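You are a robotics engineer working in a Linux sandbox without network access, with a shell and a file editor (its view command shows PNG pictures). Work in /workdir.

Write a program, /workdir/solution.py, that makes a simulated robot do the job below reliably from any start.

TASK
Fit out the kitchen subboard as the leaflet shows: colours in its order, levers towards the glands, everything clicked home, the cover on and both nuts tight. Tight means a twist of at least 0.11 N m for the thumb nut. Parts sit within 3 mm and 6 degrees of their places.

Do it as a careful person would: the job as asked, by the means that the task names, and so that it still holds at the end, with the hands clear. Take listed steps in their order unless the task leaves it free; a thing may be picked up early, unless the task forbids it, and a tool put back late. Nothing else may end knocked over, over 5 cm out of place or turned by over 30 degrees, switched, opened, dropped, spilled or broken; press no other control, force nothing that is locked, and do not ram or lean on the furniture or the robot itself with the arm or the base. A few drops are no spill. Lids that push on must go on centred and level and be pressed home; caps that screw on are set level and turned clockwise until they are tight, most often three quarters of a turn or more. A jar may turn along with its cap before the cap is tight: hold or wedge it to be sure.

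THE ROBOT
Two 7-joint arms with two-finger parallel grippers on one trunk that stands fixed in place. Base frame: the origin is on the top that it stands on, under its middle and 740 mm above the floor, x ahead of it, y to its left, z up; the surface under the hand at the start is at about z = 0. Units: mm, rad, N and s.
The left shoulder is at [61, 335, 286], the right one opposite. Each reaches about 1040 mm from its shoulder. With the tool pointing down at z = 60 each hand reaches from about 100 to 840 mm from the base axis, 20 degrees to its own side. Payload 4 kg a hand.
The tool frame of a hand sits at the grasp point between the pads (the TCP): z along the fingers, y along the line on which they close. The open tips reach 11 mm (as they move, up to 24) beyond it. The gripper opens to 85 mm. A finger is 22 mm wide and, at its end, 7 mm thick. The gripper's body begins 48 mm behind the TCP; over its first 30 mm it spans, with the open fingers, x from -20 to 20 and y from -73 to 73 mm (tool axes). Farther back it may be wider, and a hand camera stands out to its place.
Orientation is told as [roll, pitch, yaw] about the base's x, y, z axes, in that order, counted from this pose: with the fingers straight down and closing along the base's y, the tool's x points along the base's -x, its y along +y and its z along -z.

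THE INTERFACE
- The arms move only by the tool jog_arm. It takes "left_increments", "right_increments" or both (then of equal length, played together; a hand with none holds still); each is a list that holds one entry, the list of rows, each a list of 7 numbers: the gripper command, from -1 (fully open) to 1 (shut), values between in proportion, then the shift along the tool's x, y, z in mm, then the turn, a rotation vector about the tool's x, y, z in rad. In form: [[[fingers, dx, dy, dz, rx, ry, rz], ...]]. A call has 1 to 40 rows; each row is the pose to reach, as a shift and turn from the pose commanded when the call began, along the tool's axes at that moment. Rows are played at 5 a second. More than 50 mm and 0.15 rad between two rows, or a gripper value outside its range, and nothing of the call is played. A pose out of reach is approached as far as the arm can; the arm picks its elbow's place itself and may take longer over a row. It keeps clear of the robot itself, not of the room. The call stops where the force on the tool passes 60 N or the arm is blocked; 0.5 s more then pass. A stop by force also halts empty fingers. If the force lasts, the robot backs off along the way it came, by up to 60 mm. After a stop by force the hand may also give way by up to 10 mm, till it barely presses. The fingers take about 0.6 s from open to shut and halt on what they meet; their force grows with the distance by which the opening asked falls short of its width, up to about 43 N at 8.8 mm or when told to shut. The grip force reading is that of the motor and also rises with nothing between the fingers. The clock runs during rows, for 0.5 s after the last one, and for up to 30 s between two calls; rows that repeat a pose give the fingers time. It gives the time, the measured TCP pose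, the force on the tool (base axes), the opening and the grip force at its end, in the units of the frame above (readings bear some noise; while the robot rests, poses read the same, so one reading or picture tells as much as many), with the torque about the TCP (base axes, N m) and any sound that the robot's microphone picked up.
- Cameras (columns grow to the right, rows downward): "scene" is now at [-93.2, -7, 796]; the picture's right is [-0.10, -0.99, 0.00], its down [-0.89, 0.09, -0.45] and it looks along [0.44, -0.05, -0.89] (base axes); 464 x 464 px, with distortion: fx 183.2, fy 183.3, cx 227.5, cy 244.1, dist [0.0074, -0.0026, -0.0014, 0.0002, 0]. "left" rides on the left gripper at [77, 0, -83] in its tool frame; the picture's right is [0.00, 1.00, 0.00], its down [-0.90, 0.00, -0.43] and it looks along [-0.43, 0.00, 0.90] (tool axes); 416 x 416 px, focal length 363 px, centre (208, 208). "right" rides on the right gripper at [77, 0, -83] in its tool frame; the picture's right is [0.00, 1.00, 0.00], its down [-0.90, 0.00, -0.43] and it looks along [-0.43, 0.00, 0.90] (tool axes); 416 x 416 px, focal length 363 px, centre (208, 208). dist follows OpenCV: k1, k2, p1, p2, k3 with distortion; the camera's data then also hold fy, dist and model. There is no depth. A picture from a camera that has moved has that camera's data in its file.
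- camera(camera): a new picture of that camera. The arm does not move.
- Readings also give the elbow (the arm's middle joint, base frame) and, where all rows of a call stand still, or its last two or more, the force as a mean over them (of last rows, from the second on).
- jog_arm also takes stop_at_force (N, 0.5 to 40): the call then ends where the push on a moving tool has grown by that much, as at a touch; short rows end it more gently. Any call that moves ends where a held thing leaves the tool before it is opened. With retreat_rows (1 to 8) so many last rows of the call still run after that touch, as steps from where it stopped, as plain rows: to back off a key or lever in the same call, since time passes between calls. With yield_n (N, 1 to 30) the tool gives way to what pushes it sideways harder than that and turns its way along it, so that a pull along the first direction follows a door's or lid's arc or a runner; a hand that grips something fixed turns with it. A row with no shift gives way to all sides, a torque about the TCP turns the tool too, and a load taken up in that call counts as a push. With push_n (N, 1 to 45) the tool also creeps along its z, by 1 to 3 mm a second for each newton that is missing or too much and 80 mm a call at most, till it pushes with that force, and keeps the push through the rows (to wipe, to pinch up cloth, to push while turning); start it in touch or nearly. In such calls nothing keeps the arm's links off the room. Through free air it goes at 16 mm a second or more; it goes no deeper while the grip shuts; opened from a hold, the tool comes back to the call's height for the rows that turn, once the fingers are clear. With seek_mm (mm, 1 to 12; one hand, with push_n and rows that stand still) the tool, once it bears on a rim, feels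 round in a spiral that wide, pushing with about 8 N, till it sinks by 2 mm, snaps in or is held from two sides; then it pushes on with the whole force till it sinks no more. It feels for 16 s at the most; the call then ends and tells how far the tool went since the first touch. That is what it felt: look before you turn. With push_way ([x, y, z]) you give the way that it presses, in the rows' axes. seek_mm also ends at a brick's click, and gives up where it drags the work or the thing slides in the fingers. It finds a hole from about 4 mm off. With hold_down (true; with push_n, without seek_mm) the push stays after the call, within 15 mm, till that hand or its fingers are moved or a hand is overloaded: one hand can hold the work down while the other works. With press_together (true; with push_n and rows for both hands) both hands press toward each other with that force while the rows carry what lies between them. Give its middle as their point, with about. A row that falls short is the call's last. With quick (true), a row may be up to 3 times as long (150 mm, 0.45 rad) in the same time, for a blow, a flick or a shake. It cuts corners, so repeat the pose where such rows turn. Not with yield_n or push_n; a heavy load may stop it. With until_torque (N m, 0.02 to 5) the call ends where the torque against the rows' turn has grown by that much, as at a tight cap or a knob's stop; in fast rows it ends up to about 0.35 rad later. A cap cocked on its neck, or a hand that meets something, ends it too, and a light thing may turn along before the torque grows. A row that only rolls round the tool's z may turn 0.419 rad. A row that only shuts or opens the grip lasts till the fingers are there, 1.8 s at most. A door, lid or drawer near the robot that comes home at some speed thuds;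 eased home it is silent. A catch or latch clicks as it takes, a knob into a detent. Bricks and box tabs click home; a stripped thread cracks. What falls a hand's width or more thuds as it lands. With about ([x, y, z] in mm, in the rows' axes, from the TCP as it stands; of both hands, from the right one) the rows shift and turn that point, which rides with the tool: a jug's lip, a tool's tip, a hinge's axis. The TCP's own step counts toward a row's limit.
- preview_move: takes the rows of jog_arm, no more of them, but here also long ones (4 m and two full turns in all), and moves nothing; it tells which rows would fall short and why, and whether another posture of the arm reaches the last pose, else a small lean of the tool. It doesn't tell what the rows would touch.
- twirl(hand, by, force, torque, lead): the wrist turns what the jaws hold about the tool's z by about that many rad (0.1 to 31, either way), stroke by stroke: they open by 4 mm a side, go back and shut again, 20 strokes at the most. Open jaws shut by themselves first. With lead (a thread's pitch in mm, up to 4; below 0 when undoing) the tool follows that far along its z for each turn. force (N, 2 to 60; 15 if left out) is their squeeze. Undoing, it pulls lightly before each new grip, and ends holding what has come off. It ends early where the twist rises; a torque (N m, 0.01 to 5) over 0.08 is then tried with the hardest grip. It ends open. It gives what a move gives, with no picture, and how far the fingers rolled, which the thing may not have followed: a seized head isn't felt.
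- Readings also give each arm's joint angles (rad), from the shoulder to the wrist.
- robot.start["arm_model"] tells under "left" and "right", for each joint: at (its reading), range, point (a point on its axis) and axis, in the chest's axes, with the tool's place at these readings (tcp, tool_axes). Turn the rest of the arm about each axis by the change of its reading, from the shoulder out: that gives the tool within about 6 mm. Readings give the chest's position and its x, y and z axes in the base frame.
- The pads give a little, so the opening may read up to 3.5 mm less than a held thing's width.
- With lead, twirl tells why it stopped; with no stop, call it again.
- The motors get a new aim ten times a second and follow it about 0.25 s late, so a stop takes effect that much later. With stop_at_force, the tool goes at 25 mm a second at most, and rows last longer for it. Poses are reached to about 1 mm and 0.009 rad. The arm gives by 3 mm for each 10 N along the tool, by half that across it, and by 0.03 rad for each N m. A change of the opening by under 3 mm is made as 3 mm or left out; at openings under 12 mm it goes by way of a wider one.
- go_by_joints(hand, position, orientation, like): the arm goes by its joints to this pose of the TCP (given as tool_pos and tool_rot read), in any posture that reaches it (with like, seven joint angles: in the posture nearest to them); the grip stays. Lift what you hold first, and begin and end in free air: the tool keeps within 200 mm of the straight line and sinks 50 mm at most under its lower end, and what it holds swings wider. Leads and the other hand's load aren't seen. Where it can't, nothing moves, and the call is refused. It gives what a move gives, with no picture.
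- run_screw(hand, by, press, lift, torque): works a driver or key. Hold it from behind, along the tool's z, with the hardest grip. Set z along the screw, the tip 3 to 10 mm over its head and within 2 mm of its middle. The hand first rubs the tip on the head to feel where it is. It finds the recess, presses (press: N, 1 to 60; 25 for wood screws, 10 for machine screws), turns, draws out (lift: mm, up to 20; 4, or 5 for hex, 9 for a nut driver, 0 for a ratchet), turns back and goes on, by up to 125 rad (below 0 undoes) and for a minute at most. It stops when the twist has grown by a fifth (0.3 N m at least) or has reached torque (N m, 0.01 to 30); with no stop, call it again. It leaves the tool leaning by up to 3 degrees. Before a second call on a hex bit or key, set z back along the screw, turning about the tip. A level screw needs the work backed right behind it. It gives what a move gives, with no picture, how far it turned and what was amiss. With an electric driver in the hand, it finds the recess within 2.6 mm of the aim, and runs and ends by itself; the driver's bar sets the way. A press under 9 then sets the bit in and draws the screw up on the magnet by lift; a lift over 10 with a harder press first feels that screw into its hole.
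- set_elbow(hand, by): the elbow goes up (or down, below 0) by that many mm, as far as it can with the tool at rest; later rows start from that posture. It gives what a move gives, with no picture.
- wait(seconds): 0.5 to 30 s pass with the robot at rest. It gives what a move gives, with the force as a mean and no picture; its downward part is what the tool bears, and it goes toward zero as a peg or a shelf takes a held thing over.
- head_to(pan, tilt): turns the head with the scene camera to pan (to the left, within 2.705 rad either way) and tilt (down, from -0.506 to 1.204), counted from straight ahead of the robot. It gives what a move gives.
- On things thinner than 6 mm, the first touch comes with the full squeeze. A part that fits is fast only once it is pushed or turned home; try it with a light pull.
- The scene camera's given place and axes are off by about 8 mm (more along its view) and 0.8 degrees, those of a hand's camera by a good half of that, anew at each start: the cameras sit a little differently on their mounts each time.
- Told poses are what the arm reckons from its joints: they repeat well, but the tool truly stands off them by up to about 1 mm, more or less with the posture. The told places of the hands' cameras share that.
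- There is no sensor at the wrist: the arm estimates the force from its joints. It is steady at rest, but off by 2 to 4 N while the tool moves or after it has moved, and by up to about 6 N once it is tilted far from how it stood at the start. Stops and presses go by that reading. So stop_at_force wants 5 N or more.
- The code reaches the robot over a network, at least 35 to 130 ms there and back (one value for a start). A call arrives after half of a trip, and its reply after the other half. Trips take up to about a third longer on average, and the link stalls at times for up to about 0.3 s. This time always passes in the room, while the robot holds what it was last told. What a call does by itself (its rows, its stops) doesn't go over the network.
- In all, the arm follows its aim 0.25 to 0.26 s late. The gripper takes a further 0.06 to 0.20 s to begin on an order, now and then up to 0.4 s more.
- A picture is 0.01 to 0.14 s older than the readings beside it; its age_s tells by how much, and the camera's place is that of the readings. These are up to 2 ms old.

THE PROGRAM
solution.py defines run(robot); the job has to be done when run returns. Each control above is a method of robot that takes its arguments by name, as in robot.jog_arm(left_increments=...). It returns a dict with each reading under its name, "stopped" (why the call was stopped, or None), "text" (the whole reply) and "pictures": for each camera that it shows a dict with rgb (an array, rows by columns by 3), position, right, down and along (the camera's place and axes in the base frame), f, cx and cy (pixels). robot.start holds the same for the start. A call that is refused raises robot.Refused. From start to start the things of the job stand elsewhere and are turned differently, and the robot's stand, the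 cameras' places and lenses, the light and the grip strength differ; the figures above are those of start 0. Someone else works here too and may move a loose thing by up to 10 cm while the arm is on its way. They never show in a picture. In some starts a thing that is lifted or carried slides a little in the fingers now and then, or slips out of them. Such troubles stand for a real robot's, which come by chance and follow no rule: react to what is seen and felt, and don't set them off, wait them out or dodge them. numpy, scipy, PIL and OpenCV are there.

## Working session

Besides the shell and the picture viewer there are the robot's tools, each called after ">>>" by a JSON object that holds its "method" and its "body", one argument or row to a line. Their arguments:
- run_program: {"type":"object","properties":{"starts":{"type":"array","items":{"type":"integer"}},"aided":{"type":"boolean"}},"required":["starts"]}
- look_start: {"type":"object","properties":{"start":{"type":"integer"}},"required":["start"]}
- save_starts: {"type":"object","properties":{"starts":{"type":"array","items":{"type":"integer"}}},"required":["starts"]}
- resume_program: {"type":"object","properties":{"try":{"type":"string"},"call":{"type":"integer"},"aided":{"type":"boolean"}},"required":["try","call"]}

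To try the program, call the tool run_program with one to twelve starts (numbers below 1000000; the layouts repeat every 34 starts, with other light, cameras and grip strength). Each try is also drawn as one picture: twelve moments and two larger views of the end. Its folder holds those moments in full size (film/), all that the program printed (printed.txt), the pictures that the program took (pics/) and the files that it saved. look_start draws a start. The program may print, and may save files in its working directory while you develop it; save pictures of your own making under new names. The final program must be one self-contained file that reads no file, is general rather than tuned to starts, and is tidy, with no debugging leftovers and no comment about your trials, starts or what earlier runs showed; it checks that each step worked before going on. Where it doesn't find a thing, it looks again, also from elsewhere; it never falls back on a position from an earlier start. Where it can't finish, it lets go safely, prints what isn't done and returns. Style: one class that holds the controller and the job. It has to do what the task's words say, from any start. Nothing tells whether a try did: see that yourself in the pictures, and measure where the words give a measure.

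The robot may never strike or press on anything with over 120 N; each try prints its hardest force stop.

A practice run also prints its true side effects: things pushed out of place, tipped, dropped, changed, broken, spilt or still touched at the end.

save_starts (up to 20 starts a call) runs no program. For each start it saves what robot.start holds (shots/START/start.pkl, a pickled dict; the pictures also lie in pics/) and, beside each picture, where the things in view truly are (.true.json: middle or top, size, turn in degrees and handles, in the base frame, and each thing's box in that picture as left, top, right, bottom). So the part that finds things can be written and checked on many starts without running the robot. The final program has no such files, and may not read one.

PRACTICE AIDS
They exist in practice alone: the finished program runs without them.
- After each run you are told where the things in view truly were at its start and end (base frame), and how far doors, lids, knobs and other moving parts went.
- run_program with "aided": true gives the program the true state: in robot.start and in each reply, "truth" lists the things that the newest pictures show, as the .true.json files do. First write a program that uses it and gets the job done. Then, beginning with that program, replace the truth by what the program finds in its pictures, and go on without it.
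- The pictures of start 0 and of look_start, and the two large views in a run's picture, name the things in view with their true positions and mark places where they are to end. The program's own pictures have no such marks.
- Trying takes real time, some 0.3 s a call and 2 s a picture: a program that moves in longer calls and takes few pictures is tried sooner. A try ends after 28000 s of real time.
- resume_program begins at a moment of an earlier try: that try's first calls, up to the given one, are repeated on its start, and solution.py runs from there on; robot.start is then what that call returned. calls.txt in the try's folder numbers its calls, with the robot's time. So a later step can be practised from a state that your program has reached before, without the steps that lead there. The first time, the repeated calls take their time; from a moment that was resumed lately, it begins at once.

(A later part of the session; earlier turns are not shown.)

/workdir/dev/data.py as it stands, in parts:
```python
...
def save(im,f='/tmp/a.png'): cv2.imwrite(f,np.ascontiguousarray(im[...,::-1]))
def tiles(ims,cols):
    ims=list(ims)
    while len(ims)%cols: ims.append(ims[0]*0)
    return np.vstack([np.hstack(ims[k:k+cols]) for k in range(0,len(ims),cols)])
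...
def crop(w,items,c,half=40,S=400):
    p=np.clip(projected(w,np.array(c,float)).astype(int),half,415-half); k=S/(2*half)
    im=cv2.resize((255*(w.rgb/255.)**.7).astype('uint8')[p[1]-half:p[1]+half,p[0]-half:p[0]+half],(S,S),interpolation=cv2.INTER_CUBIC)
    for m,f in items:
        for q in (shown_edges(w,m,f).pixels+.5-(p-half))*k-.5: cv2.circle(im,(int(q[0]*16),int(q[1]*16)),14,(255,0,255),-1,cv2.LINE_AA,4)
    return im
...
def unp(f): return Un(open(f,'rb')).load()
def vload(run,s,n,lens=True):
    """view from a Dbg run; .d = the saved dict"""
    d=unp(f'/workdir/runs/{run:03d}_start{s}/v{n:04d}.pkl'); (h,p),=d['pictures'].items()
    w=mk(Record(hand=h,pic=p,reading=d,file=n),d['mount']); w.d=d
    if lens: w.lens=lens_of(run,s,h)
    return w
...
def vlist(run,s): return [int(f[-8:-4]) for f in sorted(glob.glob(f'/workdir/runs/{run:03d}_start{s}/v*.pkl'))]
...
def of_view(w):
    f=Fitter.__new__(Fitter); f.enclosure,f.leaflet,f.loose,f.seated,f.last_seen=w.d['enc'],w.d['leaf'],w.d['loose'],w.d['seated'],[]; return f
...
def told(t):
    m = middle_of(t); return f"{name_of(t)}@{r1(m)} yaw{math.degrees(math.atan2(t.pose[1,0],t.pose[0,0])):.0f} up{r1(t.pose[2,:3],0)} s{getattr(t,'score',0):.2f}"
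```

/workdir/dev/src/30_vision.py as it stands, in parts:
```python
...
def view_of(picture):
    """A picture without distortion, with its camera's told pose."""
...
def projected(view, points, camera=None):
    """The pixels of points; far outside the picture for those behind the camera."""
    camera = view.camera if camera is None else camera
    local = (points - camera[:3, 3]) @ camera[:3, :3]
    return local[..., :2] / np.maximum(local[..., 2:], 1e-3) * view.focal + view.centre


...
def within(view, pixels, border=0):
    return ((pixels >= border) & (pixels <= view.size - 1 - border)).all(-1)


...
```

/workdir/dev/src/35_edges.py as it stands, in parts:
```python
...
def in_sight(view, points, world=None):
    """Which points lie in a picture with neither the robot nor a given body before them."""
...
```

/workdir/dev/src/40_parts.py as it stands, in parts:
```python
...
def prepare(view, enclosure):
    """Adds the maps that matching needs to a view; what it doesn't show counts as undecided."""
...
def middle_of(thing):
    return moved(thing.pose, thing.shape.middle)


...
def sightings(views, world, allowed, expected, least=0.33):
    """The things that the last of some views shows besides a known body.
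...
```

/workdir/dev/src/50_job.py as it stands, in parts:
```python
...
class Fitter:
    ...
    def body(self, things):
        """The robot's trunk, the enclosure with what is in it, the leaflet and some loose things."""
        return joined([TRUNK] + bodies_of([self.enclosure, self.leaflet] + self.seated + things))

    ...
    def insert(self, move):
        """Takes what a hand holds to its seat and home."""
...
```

>>> {"method": "run_program", "body": {
  "starts": [136,137,139,141,143,147,150,152],
  "aided": true
}}

```text
start 136: the program ran to its end; ended at 3101 s after 1126 calls; force stops 0; side effects: none; picture: runs/026_start136/film.png
truly, at the start (base frame, mm): cable gland middle [320.0, -297.0, 10.0], turned 125.0 degrees; cable gland middle [147.0, -184.0, 10.0], turned -91.0 degrees; board cover middle [398.0, -449.0, 23.0], turned 4.0 degrees; red main switch middle [375.0, 322.0, 38.0], turned -90.0 degrees; black safety module middle [242.0, 367.0, 18.0], turned 101.0 degrees; green breaker middle [347.0, 216.0, 38.0], turned -102.0 degrees; green breaker middle [163.0, 143.0, 38.0], turned -78.0 degrees; blue breaker middle [396.0, 87.0, 38.0], turned -99.0 degrees; blue breaker middle [178.0, 263.0, 38.0], turned -108.0 degrees; blue breaker middle [406.0, 136.0, 38.0], turned -80.0 degrees; orange breaker middle [140.0, -32.0, 38.0], turned -89.0 degrees; yellow breaker middle [275.0, 165.0, 38.0], turned -93.0 degrees; yellow breaker middle [156.0, 84.0, 38.0], turned -102.0 degrees; end bracket middle [629.0, 242.0, 5.0], turned 102.0 degrees; blue neutral bar middle [444.0, 383.0, 7.0], turned -169.0 degrees; green earth bar middle [523.0, 241.0, 7.0], turned 37.0 degrees
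truly, at the end (base frame, mm): cable gland middle [239.0, -163.0, 20.0], turned 90.0 degrees; cable gland middle [239.0, -121.0, 20.0], turned -90.0 degrees; board cover middle [326.0, -101.0, 53.0], turned 90.0 degrees; red main switch middle [327.0, -10.0, 45.0], turned -90.0 degrees; black safety module middle [327.0, -46.0, 45.0], turned -90.0 degrees; green breaker middle [327.0, -91.0, 45.0], turned -90.0 degrees; green breaker middle [327.0, -73.0, 45.0], turned -90.0 degrees; blue breaker middle [327.0, -109.0, 45.0], turned -90.0 degrees; blue breaker middle [327.0, -127.0, 45.0], turned -90.0 degrees; blue breaker middle [327.0, -145.0, 45.0], turned -90.0 degrees; orange breaker middle [327.0, -163.0, 45.0], turned -90.0 degrees; yellow breaker middle [327.0, -199.0, 45.0], turned -90.0 degrees; yellow breaker middle [327.0, -181.0, 45.0], turned -90.0 degrees; thumb nut middle [263.0, 16.0, 70.0], turned 44.0 degrees; thumb nut middle [391.0, -216.0, 70.0], turned 140.0 degrees
left 0 troubles 12 calls 1125 pictures 255 real 4159 cpu 680

start 137: the program ran to its end; ended at 3142 s after 1077 calls; force stops 0; side effects: none; picture: runs/026_start137/film.png
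truly, at the start (base frame, mm): cable gland middle [183.0, 2.0, 10.0], turned 79.0 degrees; cable gland middle [210.0, 104.0, 10.0], turned 125.0 degrees; cable gland middle [152.0, -188.0, 10.0], turned 50.0 degrees; cable gland middle [116.0, 93.0, 10.0], turned 38.0 degrees; board cover middle [291.0, -455.0, 23.0], turned -24.0 degrees; red main switch middle [616.0, 257.0, 18.0], turned 165.0 degrees; black safety module middle [368.0, 384.0, 18.0], turned 132.0 degrees; green breaker middle [341.0, 210.0, 38.0], turned -90.0 degrees; green breaker middle [230.0, 162.0, 38.0], turned -90.0 degrees; blue breaker middle [424.0, 121.0, 38.0], turned -94.0 degrees; blue breaker middle [127.0, 195.0, 38.0], turned -89.0 degrees; blue breaker middle [461.0, 171.0, 38.0], turned -82.0 degrees; orange breaker middle [299.0, 113.0, 38.0], turned -99.0 degrees; yellow breaker middle [231.0, 260.0, 38.0], turned -106.0 degrees; yellow breaker middle [239.0, 201.0, 38.0], turned -83.0 degrees; end bracket middle [30.0, 141.0, 5.0], turned 123.0 degrees
truly, at the end (base frame, mm): cable gland middle [238.0, -163.0, 20.0], turned 90.0 degrees; cable gland middle [239.0, -121.0, 20.0], turned -90.0 degrees; cable gland middle [239.0, -37.0, 20.0], turned -90.0 degrees; cable gland middle [238.0, -79.0, 20.0], turned 90.0 degrees; board cover middle [328.0, -101.0, 53.0], turned 90.0 degrees; red main switch middle [327.0, -10.0, 45.0], turned -90.0 degrees; black safety module middle [327.0, -46.0, 45.0], turned -90.0 degrees; green breaker middle [327.0, -91.0, 45.0], turned -90.0 degrees; green breaker middle [327.0, -73.0, 45.0], turned -90.0 degrees; blue breaker middle [327.0, -127.0, 45.0], turned -90.0 degrees; blue breaker middle [327.0, -145.0, 45.0], turned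 -90.0 degrees; blue breaker middle [327.0, -109.0, 45.0], turned -90.0 degrees; orange breaker middle [327.0, -163.0, 45.0], turned -90.0 degrees; yellow breaker middle [327.0, -199.0, 45.0], turned -90.0 degrees; yellow breaker middle [327.0, -181.0, 45.0], turned -90.0 degrees; thumb nut middle [263.0, 16.0, 70.0], turned 40.0 degrees
left 0 troubles 8 calls 1076 pictures 248 real 4167 cpu 711

start 139: the program ran to its end; ended at 3544 s after 1234 calls; force stops 0; side effects: wb module7 on the floor; picture: runs/026_start139/film.png
truly, at the start (base frame, mm): cable gland middle [193.0, -70.0, 10.0], turned 58.0 degrees; cable gland middle [377.0, -218.0, 10.0], turned 64.0 degrees; cable gland middle [428.0, 108.0, 10.0], turned -69.0 degrees; cable gland middle [229.0, -244.0, 10.0], turned -7.0 degrees; board cover middle [386.0, -438.0, 23.0], turned 169.0 degrees; red main switch middle [420.0, 493.0, 18.0], turned -126.0 degrees; green breaker middle [344.0, 310.0, 38.0], turned -91.0 degrees; green breaker middle [120.0, 188.0, 38.0], turned -55.0 degrees; blue breaker middle [347.0, 202.0, 38.0], turned -84.0 degrees; blue breaker middle [198.0, 382.0, 38.0], turned -106.0 degrees; blue breaker middle [335.0, 248.0, 38.0], turned -98.0 degrees; orange breaker middle [146.0, 93.0, 38.0], turned -99.0 degrees; yellow breaker middle [370.0, 361.0, 38.0], turned -115.0 degrees; yellow breaker middle [167.0, 284.0, 38.0], turned -77.0 degrees; end bracket middle [559.0, 294.0, 5.0], turned 78.0 degrees; blue neutral bar middle [572.0, 397.0, 7.0], turned -163.0 degrees
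truly, at the end (base frame, mm): cable gland middle [238.0, 22.0, 20.0], turned 90.0 degrees; cable gland middle [239.0, -21.0, 20.0], turned 90.0 degrees; cable gland middle [239.0, -62.0, 20.0], turned -90.0 degrees; cable gland middle [238.0, 64.0, 20.0], turned -90.0 degrees; board cover middle [386.0, -438.0, 23.0], turned 169.0 degrees; red main switch middle [327.0, 90.0, 45.0], turned -90.0 degrees; black safety module middle [327.0, 54.0, 45.0], turned -90.0 degrees; green breaker middle [327.0, 27.0, 45.0], turned -89.0 degrees; green breaker middle [327.0, 9.0, 45.0], turned -90.0 degrees; blue breaker middle [327.0, -45.0, 45.0], turned -90.0 degrees; blue breaker middle [327.0, -27.0, 45.0], turned -91.0 degrees; blue breaker middle [327.0, -9.0, 45.0], turned -90.0 degrees; orange breaker middle [-606.0, -334.0, -731.0], turned 132.0 degrees; yellow breaker middle [370.0, 361.0, 38.0], turned -115.0 degrees; yellow breaker middle [167.0, 284.0, 38.0], turned -77.0 degrees; end bracket middle [559.0, 294.0, 5.0], turned 78.0 degrees
Stopped: no orange breaker was found. Not done: orange breaker, yellow breaker, yellow breaker, end bracket, cover, thumb nut, thumb nut.
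left 7 troubles 10 calls 1234 pictures 370 real 5196 cpu 1632

start 141: the program ran to its end; ended at 3426 s after 1254 calls; force stops 0; side effects: none; picture: runs/026_start141/film.png
truly, at the start (base frame, mm): cable gland middle [161.0, -44.0, 10.0], turned -76.0 degrees; cable gland middle [228.0, -384.0, 10.0], turned -131.0 degrees; cable gland middle [106.0, -62.0, 10.0], turned -93.0 degrees; cable gland middle [491.0, -266.0, 10.0], turned 143.0 degrees; board cover middle [449.0, -522.0, 23.0], turned 109.0 degrees; red main switch middle [542.0, 407.0, 18.0], turned -112.0 degrees; black safety module middle [81.0, 219.0, 18.0], turned 169.0 degrees; green breaker middle [360.0, 210.0, 38.0], turned -85.0 degrees; green breaker middle [130.0, 126.0, 38.0], turned -90.0 degrees; blue breaker middle [359.0, 93.0, 38.0], turned -94.0 degrees; blue breaker middle [252.0, 279.0, 38.0], turned -126.0 degrees; blue breaker middle [322.0, 149.0, 38.0], turned -71.0 degrees; orange breaker middle [255.0, 82.0, 38.0], turned -94.0 degrees; yellow breaker middle [356.0, 295.0, 38.0], turned -74.0 degrees; yellow breaker middle [194.0, 180.0, 38.0], turned -78.0 degrees; end bracket middle [570.0, 272.0, 5.0], turned -156.0 degrees
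truly, at the end (base frame, mm): cable gland middle [238.0, -37.0, 20.0], turned -90.0 degrees; cable gland middle [238.0, -162.0, 20.0], turned 90.0 degrees; cable gland middle [239.0, -79.0, 20.0], turned -90.0 degrees; cable gland middle [238.0, -120.0, 20.0], turned -89.0 degrees; board cover middle [328.0, -100.0, 53.0], turned 90.0 degrees; red main switch middle [327.0, -10.0, 45.0], turned -90.0 degrees; black safety module middle [327.0, -46.0, 45.0], turned -90.0 degrees; green breaker middle [327.0, -91.0, 45.0], turned -90.0 degrees; green breaker middle [327.0, -73.0, 45.0], turned -90.0 degrees; blue breaker middle [327.0, -127.0, 45.0], turned -90.0 degrees; blue breaker middle [327.0, -145.0, 45.0], turned -90.0 degrees; blue breaker middle [327.0, -109.0, 45.0], turned -90.0 degrees; orange breaker middle [327.0, -163.0, 45.0], turned -90.0 degrees; yellow breaker middle [327.0, -199.0, 45.0], turned -90.0 degrees; yellow breaker middle [327.0, -181.0, 45.0], turned -90.0 degrees; thumb nut middle [263.0, 16.0, 70.0], turned -172.0 degrees
left 1 troubles 24 calls 1254 pictures 286 real 4452 cpu 923

start 143: the program ran to its end; ended at 2279 s after 850 calls; force stops 0; side effects: none; picture: runs/026_start143/film.png
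truly, at the start (base frame, mm): cable gland middle [123.0, 134.0, 10.0], turned 45.0 degrees; cable gland middle [455.0, 136.0, 10.0], turned -113.0 degrees; cable gland middle [178.0, 183.0, 10.0], turned -153.0 degrees; cable gland middle [448.0, -28.0, 10.0], turned -119.0 degrees; board cover middle [306.0, -355.0, 23.0], turned 81.0 degrees; red main switch middle [607.0, 330.0, 18.0], turned -60.0 degrees; black safety module middle [469.0, 619.0, 18.0], turned 42.0 degrees; green breaker middle [367.0, 414.0, 38.0], turned -99.0 degrees; green breaker middle [169.0, 353.0, 38.0], turned -100.0 degrees; blue breaker middle [407.0, 315.0, 38.0], turned -83.0 degrees; blue breaker middle [197.0, 451.0, 38.0], turned -87.0 degrees; blue breaker middle [297.0, 349.0, 38.0], turned -69.0 degrees; orange breaker middle [227.0, 279.0, 38.0], turned -85.0 degrees; yellow breaker middle [341.0, 479.0, 38.0], turned -72.0 degrees; yellow breaker middle [254.0, 403.0, 38.0], turned -100.0 degrees; end bracket middle [647.0, 488.0, 5.0], turned 127.0 degrees
truly, at the end (base frame, mm): cable gland middle [239.0, 79.0, 20.0], turned 90.0 degrees; cable gland middle [239.0, 163.0, 20.0], turned -90.0 degrees; cable gland middle [239.0, 121.0, 20.0], turned -90.0 degrees; cable gland middle [239.0, 37.0, 20.0], turned -90.0 degrees; board cover middle [328.0, 99.0, 53.0], turned -90.0 degrees; red main switch middle [327.0, 190.0, 45.0], turned -90.0 degrees; black safety module middle [327.0, 154.0, 45.0], turned -90.0 degrees; green breaker middle [327.0, 127.0, 45.0], turned -90.0 degrees; green breaker middle [327.0, 109.0, 45.0], turned -90.0 degrees; blue breaker middle [327.0, 73.0, 45.0], turned -90.0 degrees; blue breaker middle [327.0, 55.0, 45.0], turned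 -91.0 degrees; blue breaker middle [327.0, 91.0, 45.0], turned -90.0 degrees; orange breaker middle [327.0, 37.0, 45.0], turned -90.0 degrees; yellow breaker middle [327.0, 19.0, 45.0], turned -90.0 degrees; yellow breaker middle [327.0, 1.0, 45.0], turned -90.0 degrees; end bracket middle [327.0, -13.0, 24.0], turned -90.0 degrees
left 0 troubles 4 calls 850 pictures 183 real 2958 cpu 345

start 147: the program ran to its end; ended at 3144 s after 1079 calls; force stops 0; side effects: none; picture: runs/026_start147/film.png
truly, at the start (base frame, mm): cable gland middle [46.0, 185.0, 10.0], turned -157.0 degrees; cable gland middle [148.0, 206.0, 10.0], turned -95.0 degrees; cable gland middle [207.0, -116.0, 10.0], turned -121.0 degrees; cable gland middle [109.0, 223.0, 10.0], turned -80.0 degrees; board cover middle [389.0, -382.0, 23.0], turned 77.0 degrees; red main switch middle [475.0, 515.0, 18.0], turned -93.0 degrees; black safety module middle [214.0, 470.0, 18.0], turned -94.0 degrees; green breaker middle [355.0, 365.0, 38.0], turned -102.0 degrees; green breaker middle [249.0, 306.0, 38.0], turned -100.0 degrees; blue breaker middle [338.0, 229.0, 38.0], turned -80.0 degrees; blue breaker middle [335.0, 452.0, 38.0], turned -92.0 degrees; blue breaker middle [390.0, 279.0, 38.0], turned -88.0 degrees; orange breaker middle [216.0, 249.0, 38.0], turned -82.0 degrees; yellow breaker middle [384.0, 408.0, 38.0], turned -92.0 degrees; yellow breaker middle [198.0, 383.0, 38.0], turned -81.0 degrees; end bracket middle [453.0, 335.0, 5.0], turned 19.0 degrees
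truly, at the end (base frame, mm): cable gland middle [238.0, 30.0, 20.0], turned 90.0 degrees; cable gland middle [239.0, -13.0, 20.0], turned -90.0 degrees; cable gland middle [238.0, 113.0, 20.0], turned -90.0 degrees; board cover middle [328.0, 50.0, 53.0], turned 90.0 degrees; red main switch middle [327.0, 140.0, 45.0], turned -90.0 degrees; black safety module middle [327.0, 104.0, 45.0], turned -90.0 degrees; green breaker middle [327.0, 59.0, 45.0], turned -89.0 degrees; green breaker middle [327.0, 77.0, 45.0], turned -90.0 degrees; blue breaker middle [327.0, 23.0, 45.0], turned -90.0 degrees; blue breaker middle [327.0, 5.0, 45.0], turned -90.0 degrees; blue breaker middle [327.0, 41.0, 45.0], turned -90.0 degrees; orange breaker middle [327.0, -13.0, 45.0], turned -90.0 degrees; yellow breaker middle [327.0, -31.0, 45.0], turned -90.0 degrees; yellow breaker middle [327.0, -49.0, 45.0], turned -90.0 degrees; thumb nut middle [263.0, 166.0, 70.0], turned -85.0 degrees; thumb nut middle [391.0, -66.0, 70.0], turned 175.0 degrees
left 0 troubles 14 calls 1078 pictures 245 real 4096 cpu 716

start 150: the program ran to its end; ended at 2161 s after 569 calls; force stops 0; side effects: none; picture: runs/026_start150/film.png
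truly, at the start (base frame, mm): cable gland middle [44.0, 466.0, 10.0], turned -58.0 degrees; cable gland middle [467.0, 308.0, 10.0], turned 101.0 degrees; cable gland middle [223.0, 73.0, 10.0], turned -123.0 degrees; cable gland middle [221.0, 190.0, 10.0], turned 37.0 degrees; board cover middle [367.0, -239.0, 23.0], turned 175.0 degrees; red main switch middle [671.0, 425.0, 18.0], turned 24.0 degrees; black safety module middle [32.0, 628.0, 18.0], turned 80.0 degrees; green breaker middle [450.0, 510.0, 38.0], turned -96.0 degrees; green breaker middle [214.0, 457.0, 38.0], turned -97.0 degrees; blue breaker middle [344.0, 412.0, 38.0], turned -94.0 degrees; blue breaker middle [226.0, 571.0, 38.0], turned -93.0 degrees; blue breaker middle [468.0, 412.0, 38.0], turned -69.0 degrees; orange breaker middle [165.0, 391.0, 38.0], turned -117.0 degrees; yellow breaker middle [330.0, 578.0, 38.0], turned -55.0 degrees; yellow breaker middle [248.0, 518.0, 38.0], turned -92.0 degrees; end bracket middle [179.0, 316.0, 5.0], turned -117.0 degrees
truly, at the end (base frame, mm): cable gland middle [44.0, 466.0, 10.0], turned -58.0 degrees; cable gland middle [467.0, 308.0, 10.0], turned 101.0 degrees; cable gland middle [223.0, 73.0, 10.0], turned -123.0 degrees; cable gland middle [221.0, 190.0, 10.0], turned 37.0 degrees; board cover middle [367.0, -239.0, 23.0], turned 175.0 degrees; red main switch middle [671.0, 425.0, 18.0], turned 24.0 degrees; black safety module middle [32.0, 628.0, 18.0], turned 80.0 degrees; green breaker middle [450.0, 510.0, 38.0], turned -96.0 degrees; green breaker middle [214.0, 457.0, 38.0], turned -97.0 degrees; blue breaker middle [344.0, 412.0, 38.0], turned -94.0 degrees; blue breaker middle [226.0, 571.0, 38.0], turned -93.0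 degrees; blue breaker middle [468.0, 412.0, 38.0], turned -69.0 degrees; orange breaker middle [165.0, 391.0, 38.0], turned -117.0 degrees; yellow breaker middle [330.0, 578.0, 38.0], turned -55.0 degrees; yellow breaker middle [248.0, 518.0, 38.0], turned -92.0 degrees; end bracket middle [179.0, 316.0, 5.0], turned -117.0 degrees
Stopped: no blue bar was found. Not done: blue bar, green bar, gland, gland, gland, gland, red module, black module, green breaker, green breaker, blue breaker, blue breaker, blue breaker, orange breaker, yellow breaker, yellow breaker, end bracket, cover, thumb nut, thumb nut.
left 20 troubles 3 calls 569 pictures 267 real 3344 cpu 1040

start 152: the program ran to its end; ended at 5217 s after 1847 calls; force stops 1, the hardest at 60 N; side effects: none; picture: runs/026_start152/film.png
truly, at the start (base frame, mm): cable gland middle [437.0, 159.0, 10.0], turned -129.0 degrees; cable gland middle [44.0, -155.0, 10.0], turned -144.0 degrees; cable gland middle [221.0, -318.0, 10.0], turned -48.0 degrees; cable gland middle [153.0, 17.0, 10.0], turned 11.0 degrees; board cover middle [413.0, -551.0, 23.0], turned 52.0 degrees; red main switch middle [329.0, 373.0, 18.0], turned -63.0 degrees; black safety module middle [470.0, 234.0, 18.0], turned 90.0 degrees; green breaker middle [366.0, 204.0, 38.0], turned -87.0 degrees; green breaker middle [188.0, 155.0, 38.0], turned -80.0 degrees; blue breaker middle [334.0, 93.0, 38.0], turned -64.0 degrees; blue breaker middle [343.0, 295.0, 38.0], turned -92.0 degrees; blue breaker middle [355.0, 145.0, 38.0], turned -90.0 degrees; orange breaker middle [207.0, 96.0, 38.0], turned -105.0 degrees; yellow breaker middle [359.0, 243.0, 38.0], turned -89.0 degrees; yellow breaker middle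 [254.0, 257.0, 38.0], turned -91.0 degrees; end bracket middle [427.0, 85.0, 5.0], turned -170.0 degrees
truly, at the end (base frame, mm): cable gland middle [238.0, -121.0, 20.0], turned 90.0 degrees; cable gland middle [238.0, -163.0, 20.0], turned 90.0 degrees; cable gland middle [239.0, -37.0, 20.0], turned -90.0 degrees; cable gland middle [238.0, -79.0, 20.0], turned -90.0 degrees; board cover middle [327.0, -101.0, 53.0], turned -90.0 degrees; red main switch middle [327.0, -10.0, 45.0], turned -90.0 degrees; black safety module middle [327.0, -46.0, 45.0], turned -90.0 degrees; green breaker middle [327.0, -91.0, 45.0], turned -90.0 degrees; green breaker middle [327.0, -73.0, 45.0], turned -90.0 degrees; blue breaker middle [327.0, -145.0, 45.0], turned -90.0 degrees; blue breaker middle [327.0, -127.0, 45.0], turned -90.0 degrees; blue breaker middle [327.0, -109.0, 45.0], turned -90.0 degrees; orange breaker middle [327.0, -163.0, 45.0], turned -90.0 degrees; yellow breaker middle [327.0, -199.0, 45.0], turned -90.0 degrees; yellow breaker middle [327.0, -181.0, 45.0], turned -90.0 degrees; thumb nut middle [39.0, -38.0, 12.0], turned -133.0 degrees
Stopped: no thumb nut was found. Not done: thumb nut.
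left 1 troubles 14 calls 1846 pictures 579 real 6466 cpu 1489
```

```bash
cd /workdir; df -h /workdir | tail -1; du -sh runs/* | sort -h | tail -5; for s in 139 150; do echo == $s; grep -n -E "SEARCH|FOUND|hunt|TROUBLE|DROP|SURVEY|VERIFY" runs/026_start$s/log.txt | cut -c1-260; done
```

```text
/dev/vda        252G   61G   21G  75% /
1.5G	runs/022_start84
1.6G	runs/020_start37
1.6G	runs/020_start50
2.7G	runs/020_start53
2.8G	runs/020_start38
== 139
72:SURVEY 202.6 pictures 26 cpu 107 enc [326.8, 0.2, -0.0] missing []
244:DROP 164 gland
246:TROUBLE the gland slipped out
247:SEARCH call 166 ['gland'] [[286.0, -34.0, 176.0]]
255:  hunt [286.0, -34.0, 176.0] cpu 135
266:  hunted ['gland@[259.1, -69.2, 9.8] yaw86 up[0.0, 1.0, -0.0] s0.45'] weak [] cpu 166
267:FOUND 8 views ['gland@[259.1, -69.2, 9.8] yaw86 up[0.0, 1.0, -0.0] s0.45 STRAY'] missing []
283:SEARCH call 196 ['gland'] [[468.0, -299.0, 2.0]]
288:FOUND 1 views ['gland@[469.0, -298.6, 10.0] yaw59 up[0.0, 0.0, 1.0] s0.53'] missing []
498:DROP 328 red module
500:TROUBLE the red module slipped out
501:SEARCH call 330 ['red module'] [[293.0, 4.0, 219.0]]
509:  hunt [293.0, 4.0, 219.0] cpu 210
520:  hunted ['red module@[316.0, 51.2, 29.1] yaw-75 up[1.0, -0.0, 0.0] s0.54'] weak [] cpu 272
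521:FOUND 8 views ['red module@[316.0, 51.2, 29.1] yaw-75 up[1.0, -0.0, 0.0] s0.54 STRAY'] missing []
538:SEARCH call 361 ['red module'] [[588.0, -299.0, 2.0]]
543:FOUND 1 views ['red module@[588.8, -297.9, 38.0] yaw-90 up[-0.0, -0.0, 1.0] s0.64'] missing []
754:TROUBLE the black module didn't go in
763:SEARCH call 491 ['black module'] [[348.0, -260.0, 2.0]]
768:FOUND 1 views ['black module@[347.2, -260.9, 38.0] yaw60 up[-0.0, 0.0, 1.0] s0.48'] missing []
905:DROP 575 blue breaker
907:TROUBLE the blue breaker slipped out
908:SEARCH call 577 ['blue breaker'] [[301.0, -61.0, 222.0]]
916:  hunt [301.0, -61.0, 222.0] cpu 309
927:  hunted ['blue breaker@[275.9, -52.4, 25.5] yaw-1 up[1.0, -0.0, -0.0] s0.46'] weak [] cpu 362
928:FOUND 8 views ['blue breaker@[275.9, -52.4, 25.5] yaw-1 up[1.0, -0.0, -0.0] s0.46 STRAY'] missing []
942:SEARCH call 605 ['blue breaker'] [[355.0, -241.0, 11.0]]
947:FOUND 1 views ['blue breaker@[388.5, -260.7, 8.8] yaw-87 up[1.0, -0.0, -0.0] s0.70'] missing []
1069:DROP 684 blue breaker
1071:TROUBLE the blue breaker slipped out
1072:SEARCH call 686 ['blue breaker'] [[288.0, -48.0, 221.0]]
1080:  hunt [288.0, -48.0, 221.0] cpu 391
1091:  hunted ['blue breaker@[214.7, -101.7, 27.1] yaw1 up[-1.0, -0.0, -0.0] s0.54'] weak [] cpu 454
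1092:FOUND 8 views ['blue breaker@[214.7, -101.7, 27.1] yaw1 up[-1.0, -0.0, -0.0] s0.54 STRAY'] missing []
1106:SEARCH call 714 ['blue breaker'] [[329.0, -293.0, 11.0]]
1111:FOUND 1 views ['blue breaker@[347.8, -259.8, 8.7] yaw17 up[-1.0, -0.0, 0.0] s0.70'] missing []
1194:DROP 768 orange breaker
1196:TROUBLE the orange breaker slipped out
1197:SEARCH call 770 ['orange breaker'] [[285.0, -39.0, 234.0]]
1205:  hunt [285.0, -39.0, 234.0] cpu 477
1216:  hunted [] weak ['orange breaker@[437.9, -138.0, 38.5] yaw-119 up[0.0, 0.0, -1.0] s0.14'] cpu 538
1229:  hunt [270.0, -50.0, 227.0] cpu 557
1240:  hunted [] weak [] cpu 610
1253:FOUND 25 views ['orange breaker@[437.9, -138.0, 38.5] yaw-119 up[0.0, 0.0, -1.0] s0.14 STRAY'] missing []
1261:TROUBLE the fingers missed the orange breaker
1263:SEARCH call 827 ['orange breaker'] [[438.0, -138.0, 39.0]]
1271:  hunt [438.0, -138.0, 39.0] cpu 649
1282:  hunted [] weak [] cpu 713
1295:  hunt [312.0, -52.0, 241.0] cpu 734
1306:  hunted [] weak [] cpu 790
1320:  hunt [363.0, 4.0, -30.0] cpu 807
1331:  hunted [] weak ['orange breaker@[370.9, 15.7, 68.1] yaw180 up[-1.0, 0.0, -1.0] s0.13'] cpu 861
1355:FOUND 40 views ['orange breaker@[370.9, 15.7, 68.1] yaw180 up[-1.0, 0.0, -1.0] s0.13 STRAY'] missing []
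1363:TROUBLE the fingers missed the orange breaker
1365:SEARCH call 918 ['orange breaker'] [[371.0, 16.0, 68.0]]
1373:  hunt [371.0, 16.0, 68.0] cpu 900
1384:  hunted [] weak [] cpu 956
1399:  hunt [265.0, -43.0, 230.0] cpu 971
1420:  hunted [] weak [] cpu 1026
1436:  hunt [348.0, 9.0, 14.0] cpu 1044
1447:  hunted [] weak [] cpu 1099
1470:  hunt [332.0, 8.0, 115.0] cpu 1120
1482:  hunted [] weak [] cpu 1182
1503:  hunt [405.0, -139.0, 355.0] cpu 1211
1515:  hunted [] weak [] cpu 1263
1536:FOUND 70 views [] missing ['orange breaker']
1537:TROUBLE no orange breaker was found
1538:SEARCH call 1078 ['orange breaker'] []
1545:  hunt [285.0, -39.0, 234.0] cpu 1298
1566:  hunted [] weak [] cpu 1346
1579:  hunt [321.0, 29.0, 39.0] cpu 1363
1590:  hunted [] weak [] cpu 1407
1603:  hunt [357.0, 14.0, 248.0] cpu 1421
1614:  hunted [] weak [] cpu 1471
1635:  hunt [254.0, -0.0, 39.0] cpu 1501
1646:  hunted [] weak [] cpu 1544
1667:  hunt [182.0, -7.0, 268.0] cpu 1567
1678:  hunted [] weak [] cpu 1612
1701:FOUND 70 views [] missing ['orange breaker']
1702:TROUBLE no orange breaker was found
== 150
146:SURVEY 422.2 pictures 57 cpu 183 enc [327.4, 200.3, -0.9] missing ['blue bar']
166:SEARCH call 139 ['blue bar'] []
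173:  hunt [327.0, 200.0, -1.0] cpu 191
184:  hunted [] weak [] cpu 221
197:  hunt [329.0, 190.0, 6.0] cpu 239
208:  hunted [] weak [] cpu 267
221:  hunt [380.0, 238.0, -29.0] cpu 289
232:  hunted [] weak [] cpu 313
253:  hunt [251.0, 163.0, 2.0] cpu 350
264:  hunted [] weak [] cpu 375
285:  hunt [141.0, 183.0, -101.0] cpu 409
296:  hunted [] weak ['blue bar@[372.2, 239.3, 33.4] yaw-91 up[0.0, 0.0, 1.0] s0.16'] cpu 434
317:FOUND 70 views ['blue bar@[372.2, 239.3, 33.4] yaw-91 up[0.0, 0.0, 1.0] s0.16 STRAY'] missing []
325:TROUBLE the fingers missed the blue bar
327:SEARCH call 285 ['blue bar'] [[372.0, 239.0, 33.0]]
335:  hunt [372.0, 239.0, 33.0] cpu 477
346:  hunted [] weak [] cpu 505
359:  hunt [336.0, 221.0, -4.0] cpu 523
370:  hunted [] weak [] cpu 548
383:  hunt [427.0, 213.0, 48.0] cpu 567
394:  hunted [] weak [] cpu 595
415:  hunt [382.0, 206.0, -46.0] cpu 629
426:  hunted [] weak [] cpu 655
447:  hunt [299.0, 203.0, 51.0] cpu 684
458:  hunted [] weak [] cpu 709
479:FOUND 70 views [] missing ['blue bar']
480:TROUBLE no blue bar was found
481:SEARCH call 426 ['blue bar'] []
488:  hunt [327.0, 200.0, -1.0] cpu 749
499:  hunted [] weak [] cpu 776
512:  hunt [338.0, 205.0, 6.0] cpu 796
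523:  hunted [] weak [] cpu 822
536:  hunt [301.0, 195.0, 30.0] cpu 845
547:  hunted [] weak [] cpu 873
568:  hunt [417.0, 125.0, 90.0] cpu 906
579:  hunted [] weak [] cpu 935
600:  hunt [435.0, 263.0, 20.0] cpu 971
611:  hunted [] weak [] cpu 1002
632:FOUND 70 views [] missing ['blue bar']
633:TROUBLE no blue bar was found
```

```bash
cd /workdir; export OMP_NUM_THREADS=1; sed -n 146,166p runs/026_start150/log.txt | cut -c1-150; cat > /tmp/t.py <<'EOF'
import sys,re; sys.path.insert(0,'/workdir/dev')
from data import *
seen={}
for n in vlist(26,150)[:120]:
    d=unp(f'/workdir/runs/026_start150/v{n:04d}.pkl')
    for t in d.get('truth') or []:
        if 'bar' in t['name']: seen.setdefault((t['name'],tuple(t['centre']),t.get('tilt')),[]).append(n)
for k,v in seen.items(): print(k,v)
EOF
python3 /tmp/t.py; ls runs/026_start150 | grep -v pkl
```

```text
SURVEY 422.2 pictures 57 cpu 183 enc [327.4, 200.3, -0.9] missing ['blue bar']
   green bar@[622.5, 624.6, 7.0] yaw46 up[0.0, 1.0, 0.0] s0.64
   black module@[32.9, 627.7, 17.8] yaw51 up[1.0, -0.0, -0.0] s0.50
   green breaker@[214.4, 456.2, 37.9] yaw-98 up[-0.0, 0.0, 1.0] s0.53
   blue breaker@[226.5, 569.7, 38.4] yaw-93 up[0.0, 0.0, 1.0] s0.51
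   yellow breaker@[248.5, 517.1, 38.5] yaw-92 up[0.0, -0.0, 1.0] s0.57
   gland@[43.7, 465.5, 9.9] yaw122 up[0.0, 0.0, 1.0] s0.64
   cover@[366.5, -239.0, 22.9] yaw175 up[0.0, -0.0, 1.0] s0.66
   thumb nut@[199.0, -51.0, 8.0] yaw27 up[0.0, 0.0, 1.0] s0.55
   orange breaker@[165.2, 390.0, 38.1] yaw-117 up[-0.0, 0.0, 1.0] s0.54
   blue breaker@[468.5, 412.2, 38.0] yaw-69 up[-0.0, 0.0, 1.0] s0.54
   red module@[670.6, 424.4, 17.9] yaw-7 up[1.0, -0.0, -0.0] s0.51
   green breaker@[450.1, 510.2, 38.3] yaw-95 up[0.0, 0.0, 1.0] s0.54
   yellow breaker@[331.0, 577.2, 38.4] yaw-55 up[0.0, 0.0, 1.0] s0.53
   gland@[223.2, 74.5, 9.9] yaw57 up[-0.0, -0.0, 1.0] s0.55
   gland@[221.1, 190.5, 10.3] yaw36 up[0.0, -0.0, 1.0] s0.51
   blue breaker@[343.2, 412.3, 38.4] yaw-94 up[-0.0, 0.0, 1.0] s0.54
   end bracket@[179.8, 316.4, 5.0] yaw129 up[1.0, -0.0, 0.0] s0.64
   gland@[467.5, 307.8, 9.9] yaw101 up[-0.0, -0.0, 1.0] s0.58
   thumb nut@[82.0, 165.2, 8.0] yaw-12 up[0.0, -0.0, 1.0] s0.52
SEARCH call 139 ['blue bar'] []
calls.txt
film
film.png
log.txt
pics
printed.txt
solution.py
```

View /workdir/runs/026_start150/film.png

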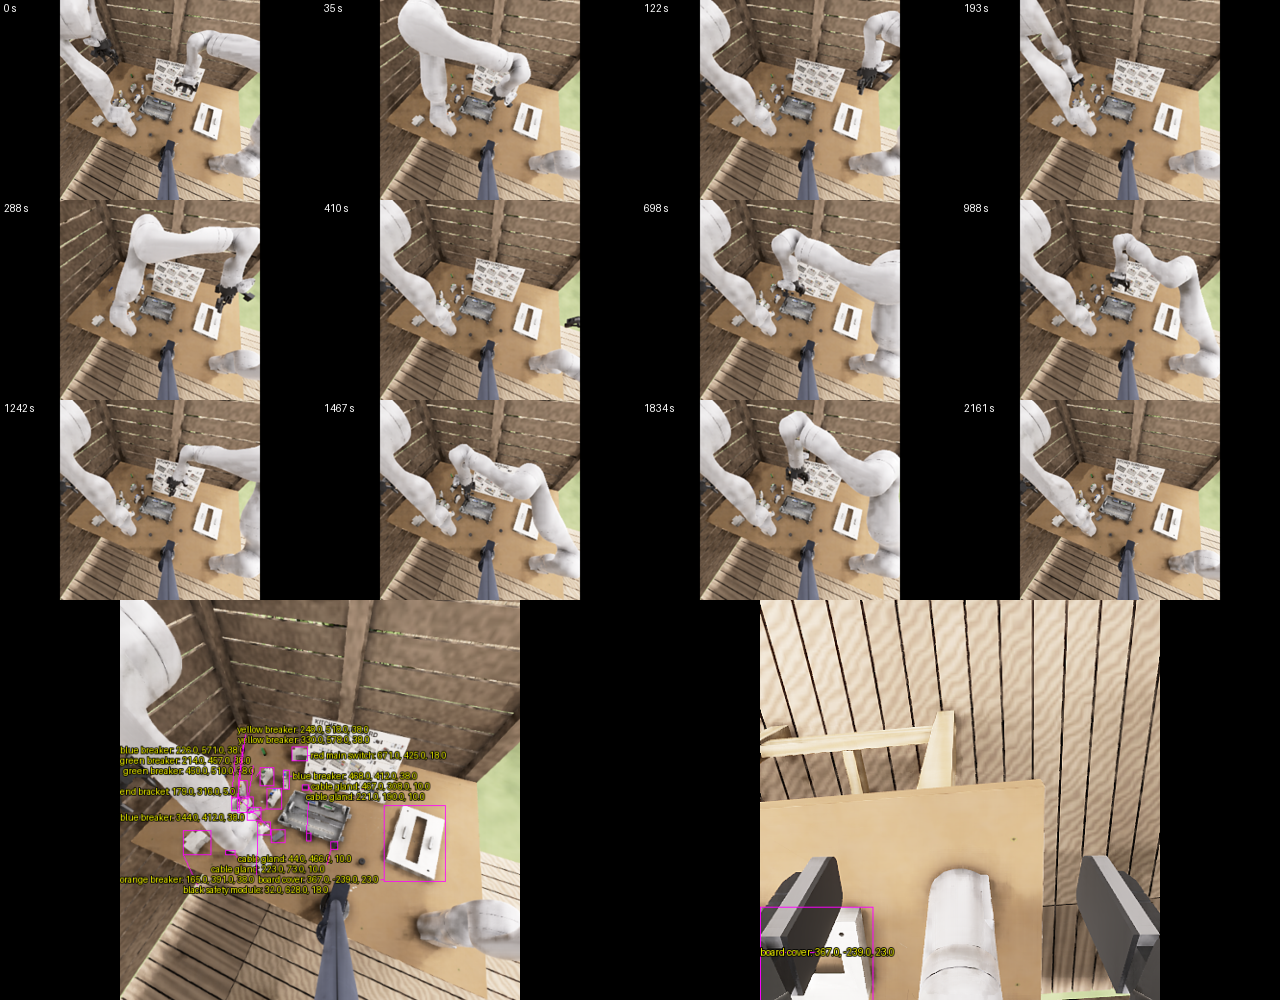

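```bash
cd /workdir; export OMP_NUM_THREADS=1; grep -h -E "blue bar@" runs/*_start14/log.txt runs/*_start48/log.txt runs/*_start82/log.txt runs/*_start116/log.txt runs/026_start150/log.txt 2>/dev/null| cut -c1-170 | head -20; sed -n 1,145p runs/026_start150/log.txt | grep -v -E "picture|go_|jog" | cut -c1-170
```

```text
  inspect blue bar@[366.0, 728.7, 7.0] yaw-2 up[-0.0, 1.0, 0.0] s0.38
   blue bar@[365.9, 728.5, 6.9] yaw-2 up[-0.0, 1.0, -0.0] s0.57
 PICK left blue bar@[365.9, 728.5, 6.9] yaw-2 up[-0.0, 1.0, -0.0] s0.57 w21 tilt 0>0 cost 101 open 37 to [388.0, -70.0, 9.0]
    again blue bar@[365.2, 728.4, 6.9] yaw-1 up[-0.0, 1.0, -0.0] s0.57 shift [-0.7, -0.1, 0.0]
 PICK left blue bar@[387.9, -59.3, 6.5] yaw-180 up[-0.0, 1.0, 0.0] s1.00 w21 tilt 0>0 cost 109 open 37 to [273.0, -29.0, 8.0]
    again blue bar@[388.0, -59.1, 6.5] yaw180 up[-0.0, 1.0, 0.0] s1.00 shift [0.1, 0.2, 0.0]
 PICK right blue bar@[267.7, -19.8, 6.5] yaw-150 up[-0.0, 1.0, 0.0] s1.00 w56 tilt 38>52 cost 62 open 72 to [428.0, -59.0, 2.0]
    again blue bar@[268.1, -20.1, 6.5] yaw-150 up[-0.0, 1.0, -0.0] s1.00 shift [0.3, -0.3, 0.0]
 PICK right blue bar@[427.9, -59.2, 10.1] yaw30 up[0.0, 0.0, 1.0] s1.00 w14 tilt 0>0 cost 11 open 30 SEAT
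    again blue bar@[427.1, -58.5, 10.1] yaw30 up[0.0, 0.0, 1.0] s1.00 shift [-0.8, 0.7, 0.0]
  hunted [] weak ['blue bar@[372.2, 239.3, 33.4] yaw-91 up[0.0, 0.0, 1.0] s0.16'] cpu 434
FOUND 70 views ['blue bar@[372.2, 239.3, 33.4] yaw-91 up[0.0, 0.0, 1.0] s0.16 STRAY'] missing []
 PICK right blue bar@[372.2, 239.3, 33.4] yaw-91 up[0.0, 0.0, 1.0] s0.16 w14 tilt 10>3 cost 21 open 30 to [388.0, -60.0, 2.0]
    new gland@[467.4, 306.8, 10.0] yaw99 up[-0.0, -0.0, 1.0] s0.58
    new end bracket@[179.5, 317.0, 5.0] yaw107 up[1.0, -0.0, 0.0] s0.47
    new gland@[221.1, 190.2, 10.0] yaw36 up[0.0, -0.0, 1.0] s0.45
  inspect orange breaker@[165.8, 391.0, 37.9] yaw-117 up[-0.0, -0.0, 1.0] s0.35
    new gland@[45.8, 465.6, 10.0] yaw123 up[-0.0, 0.0, 1.0] s0.64
  inspect yellow breaker@[331.0, 578.5, 38.1] yaw-55 up[0.0, 0.0, 1.0] s0.34
  inspect green breaker@[450.3, 510.0, 38.3] yaw-96 up[0.0, 0.0, 1.0] s0.37
```

```bash
cd /workdir; export OMP_NUM_THREADS=1; cat > /tmp/t.py <<'EOF'
import sys,re; sys.path.insert(0,'/workdir/dev')
from data import *
c=np.array([365.9,728.5,7]); ims=[]
for n in vlist(26,150):
    d=unp(f'/workdir/runs/026_start150/v{n:04d}.pkl'); (h,p),=d['pictures'].items()
    w=view_of(p)
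    if not within(w,projected(w,c),10) or (c-w.camera[:3,3])@w.camera[:3,2]<0: continue
    w=vload(26,150,n)
    f=of_view(w); prepare(w,f.enclosure.pose); world=f.body([t for t in f.loose if math.dist(middle_of(t),c)>15 and not t.stray])
    d=math.dist(w.camera[:3,3],c)
    if d>750: continue
    F=sightings([w],world,lambda p:np.linalg.norm(p-c,axis=1)<50,[],0.1)
    print(n,h,round(d),round((w.camera[2,3])/d,2),in_sight(w,c[None],world)[0],[told(t) for t in F]); ims.append(crop(w,[],c,int(55*363/d),180))
    if len(ims)==24: break
save(tiles(ims,8))
EOF
python3 /tmp/t.py
```

```text
59 left 493 0.91 True ['blue bar@[365.5, 727.9, 7.0] yaw-3 up[0.0, 1.0, -0.0] s0.30']
63 left 351 0.68 True ['blue bar@[364.0, 721.1, 10.5] yaw-7 up[0.0, 0.0, -1.0] s0.22']
73 left 445 0.96 True ['blue bar@[364.7, 730.9, 10.6] yaw-2 up[0.0, -0.0, -1.0] s0.30']
87 left 443 0.97 True ['blue bar@[365.6, 727.9, 7.0] yaw-2 up[-0.0, 1.0, -0.0] s0.37']
100 left 471 0.95 True ['blue bar@[367.9, 732.3, 10.5] yaw-1 up[-0.0, 0.0, -1.0] s0.32']
102 left 501 0.89 True ['blue bar@[362.5, 731.5, 10.6] yaw178 up[0.0, 0.0, -1.0] s0.29']
```

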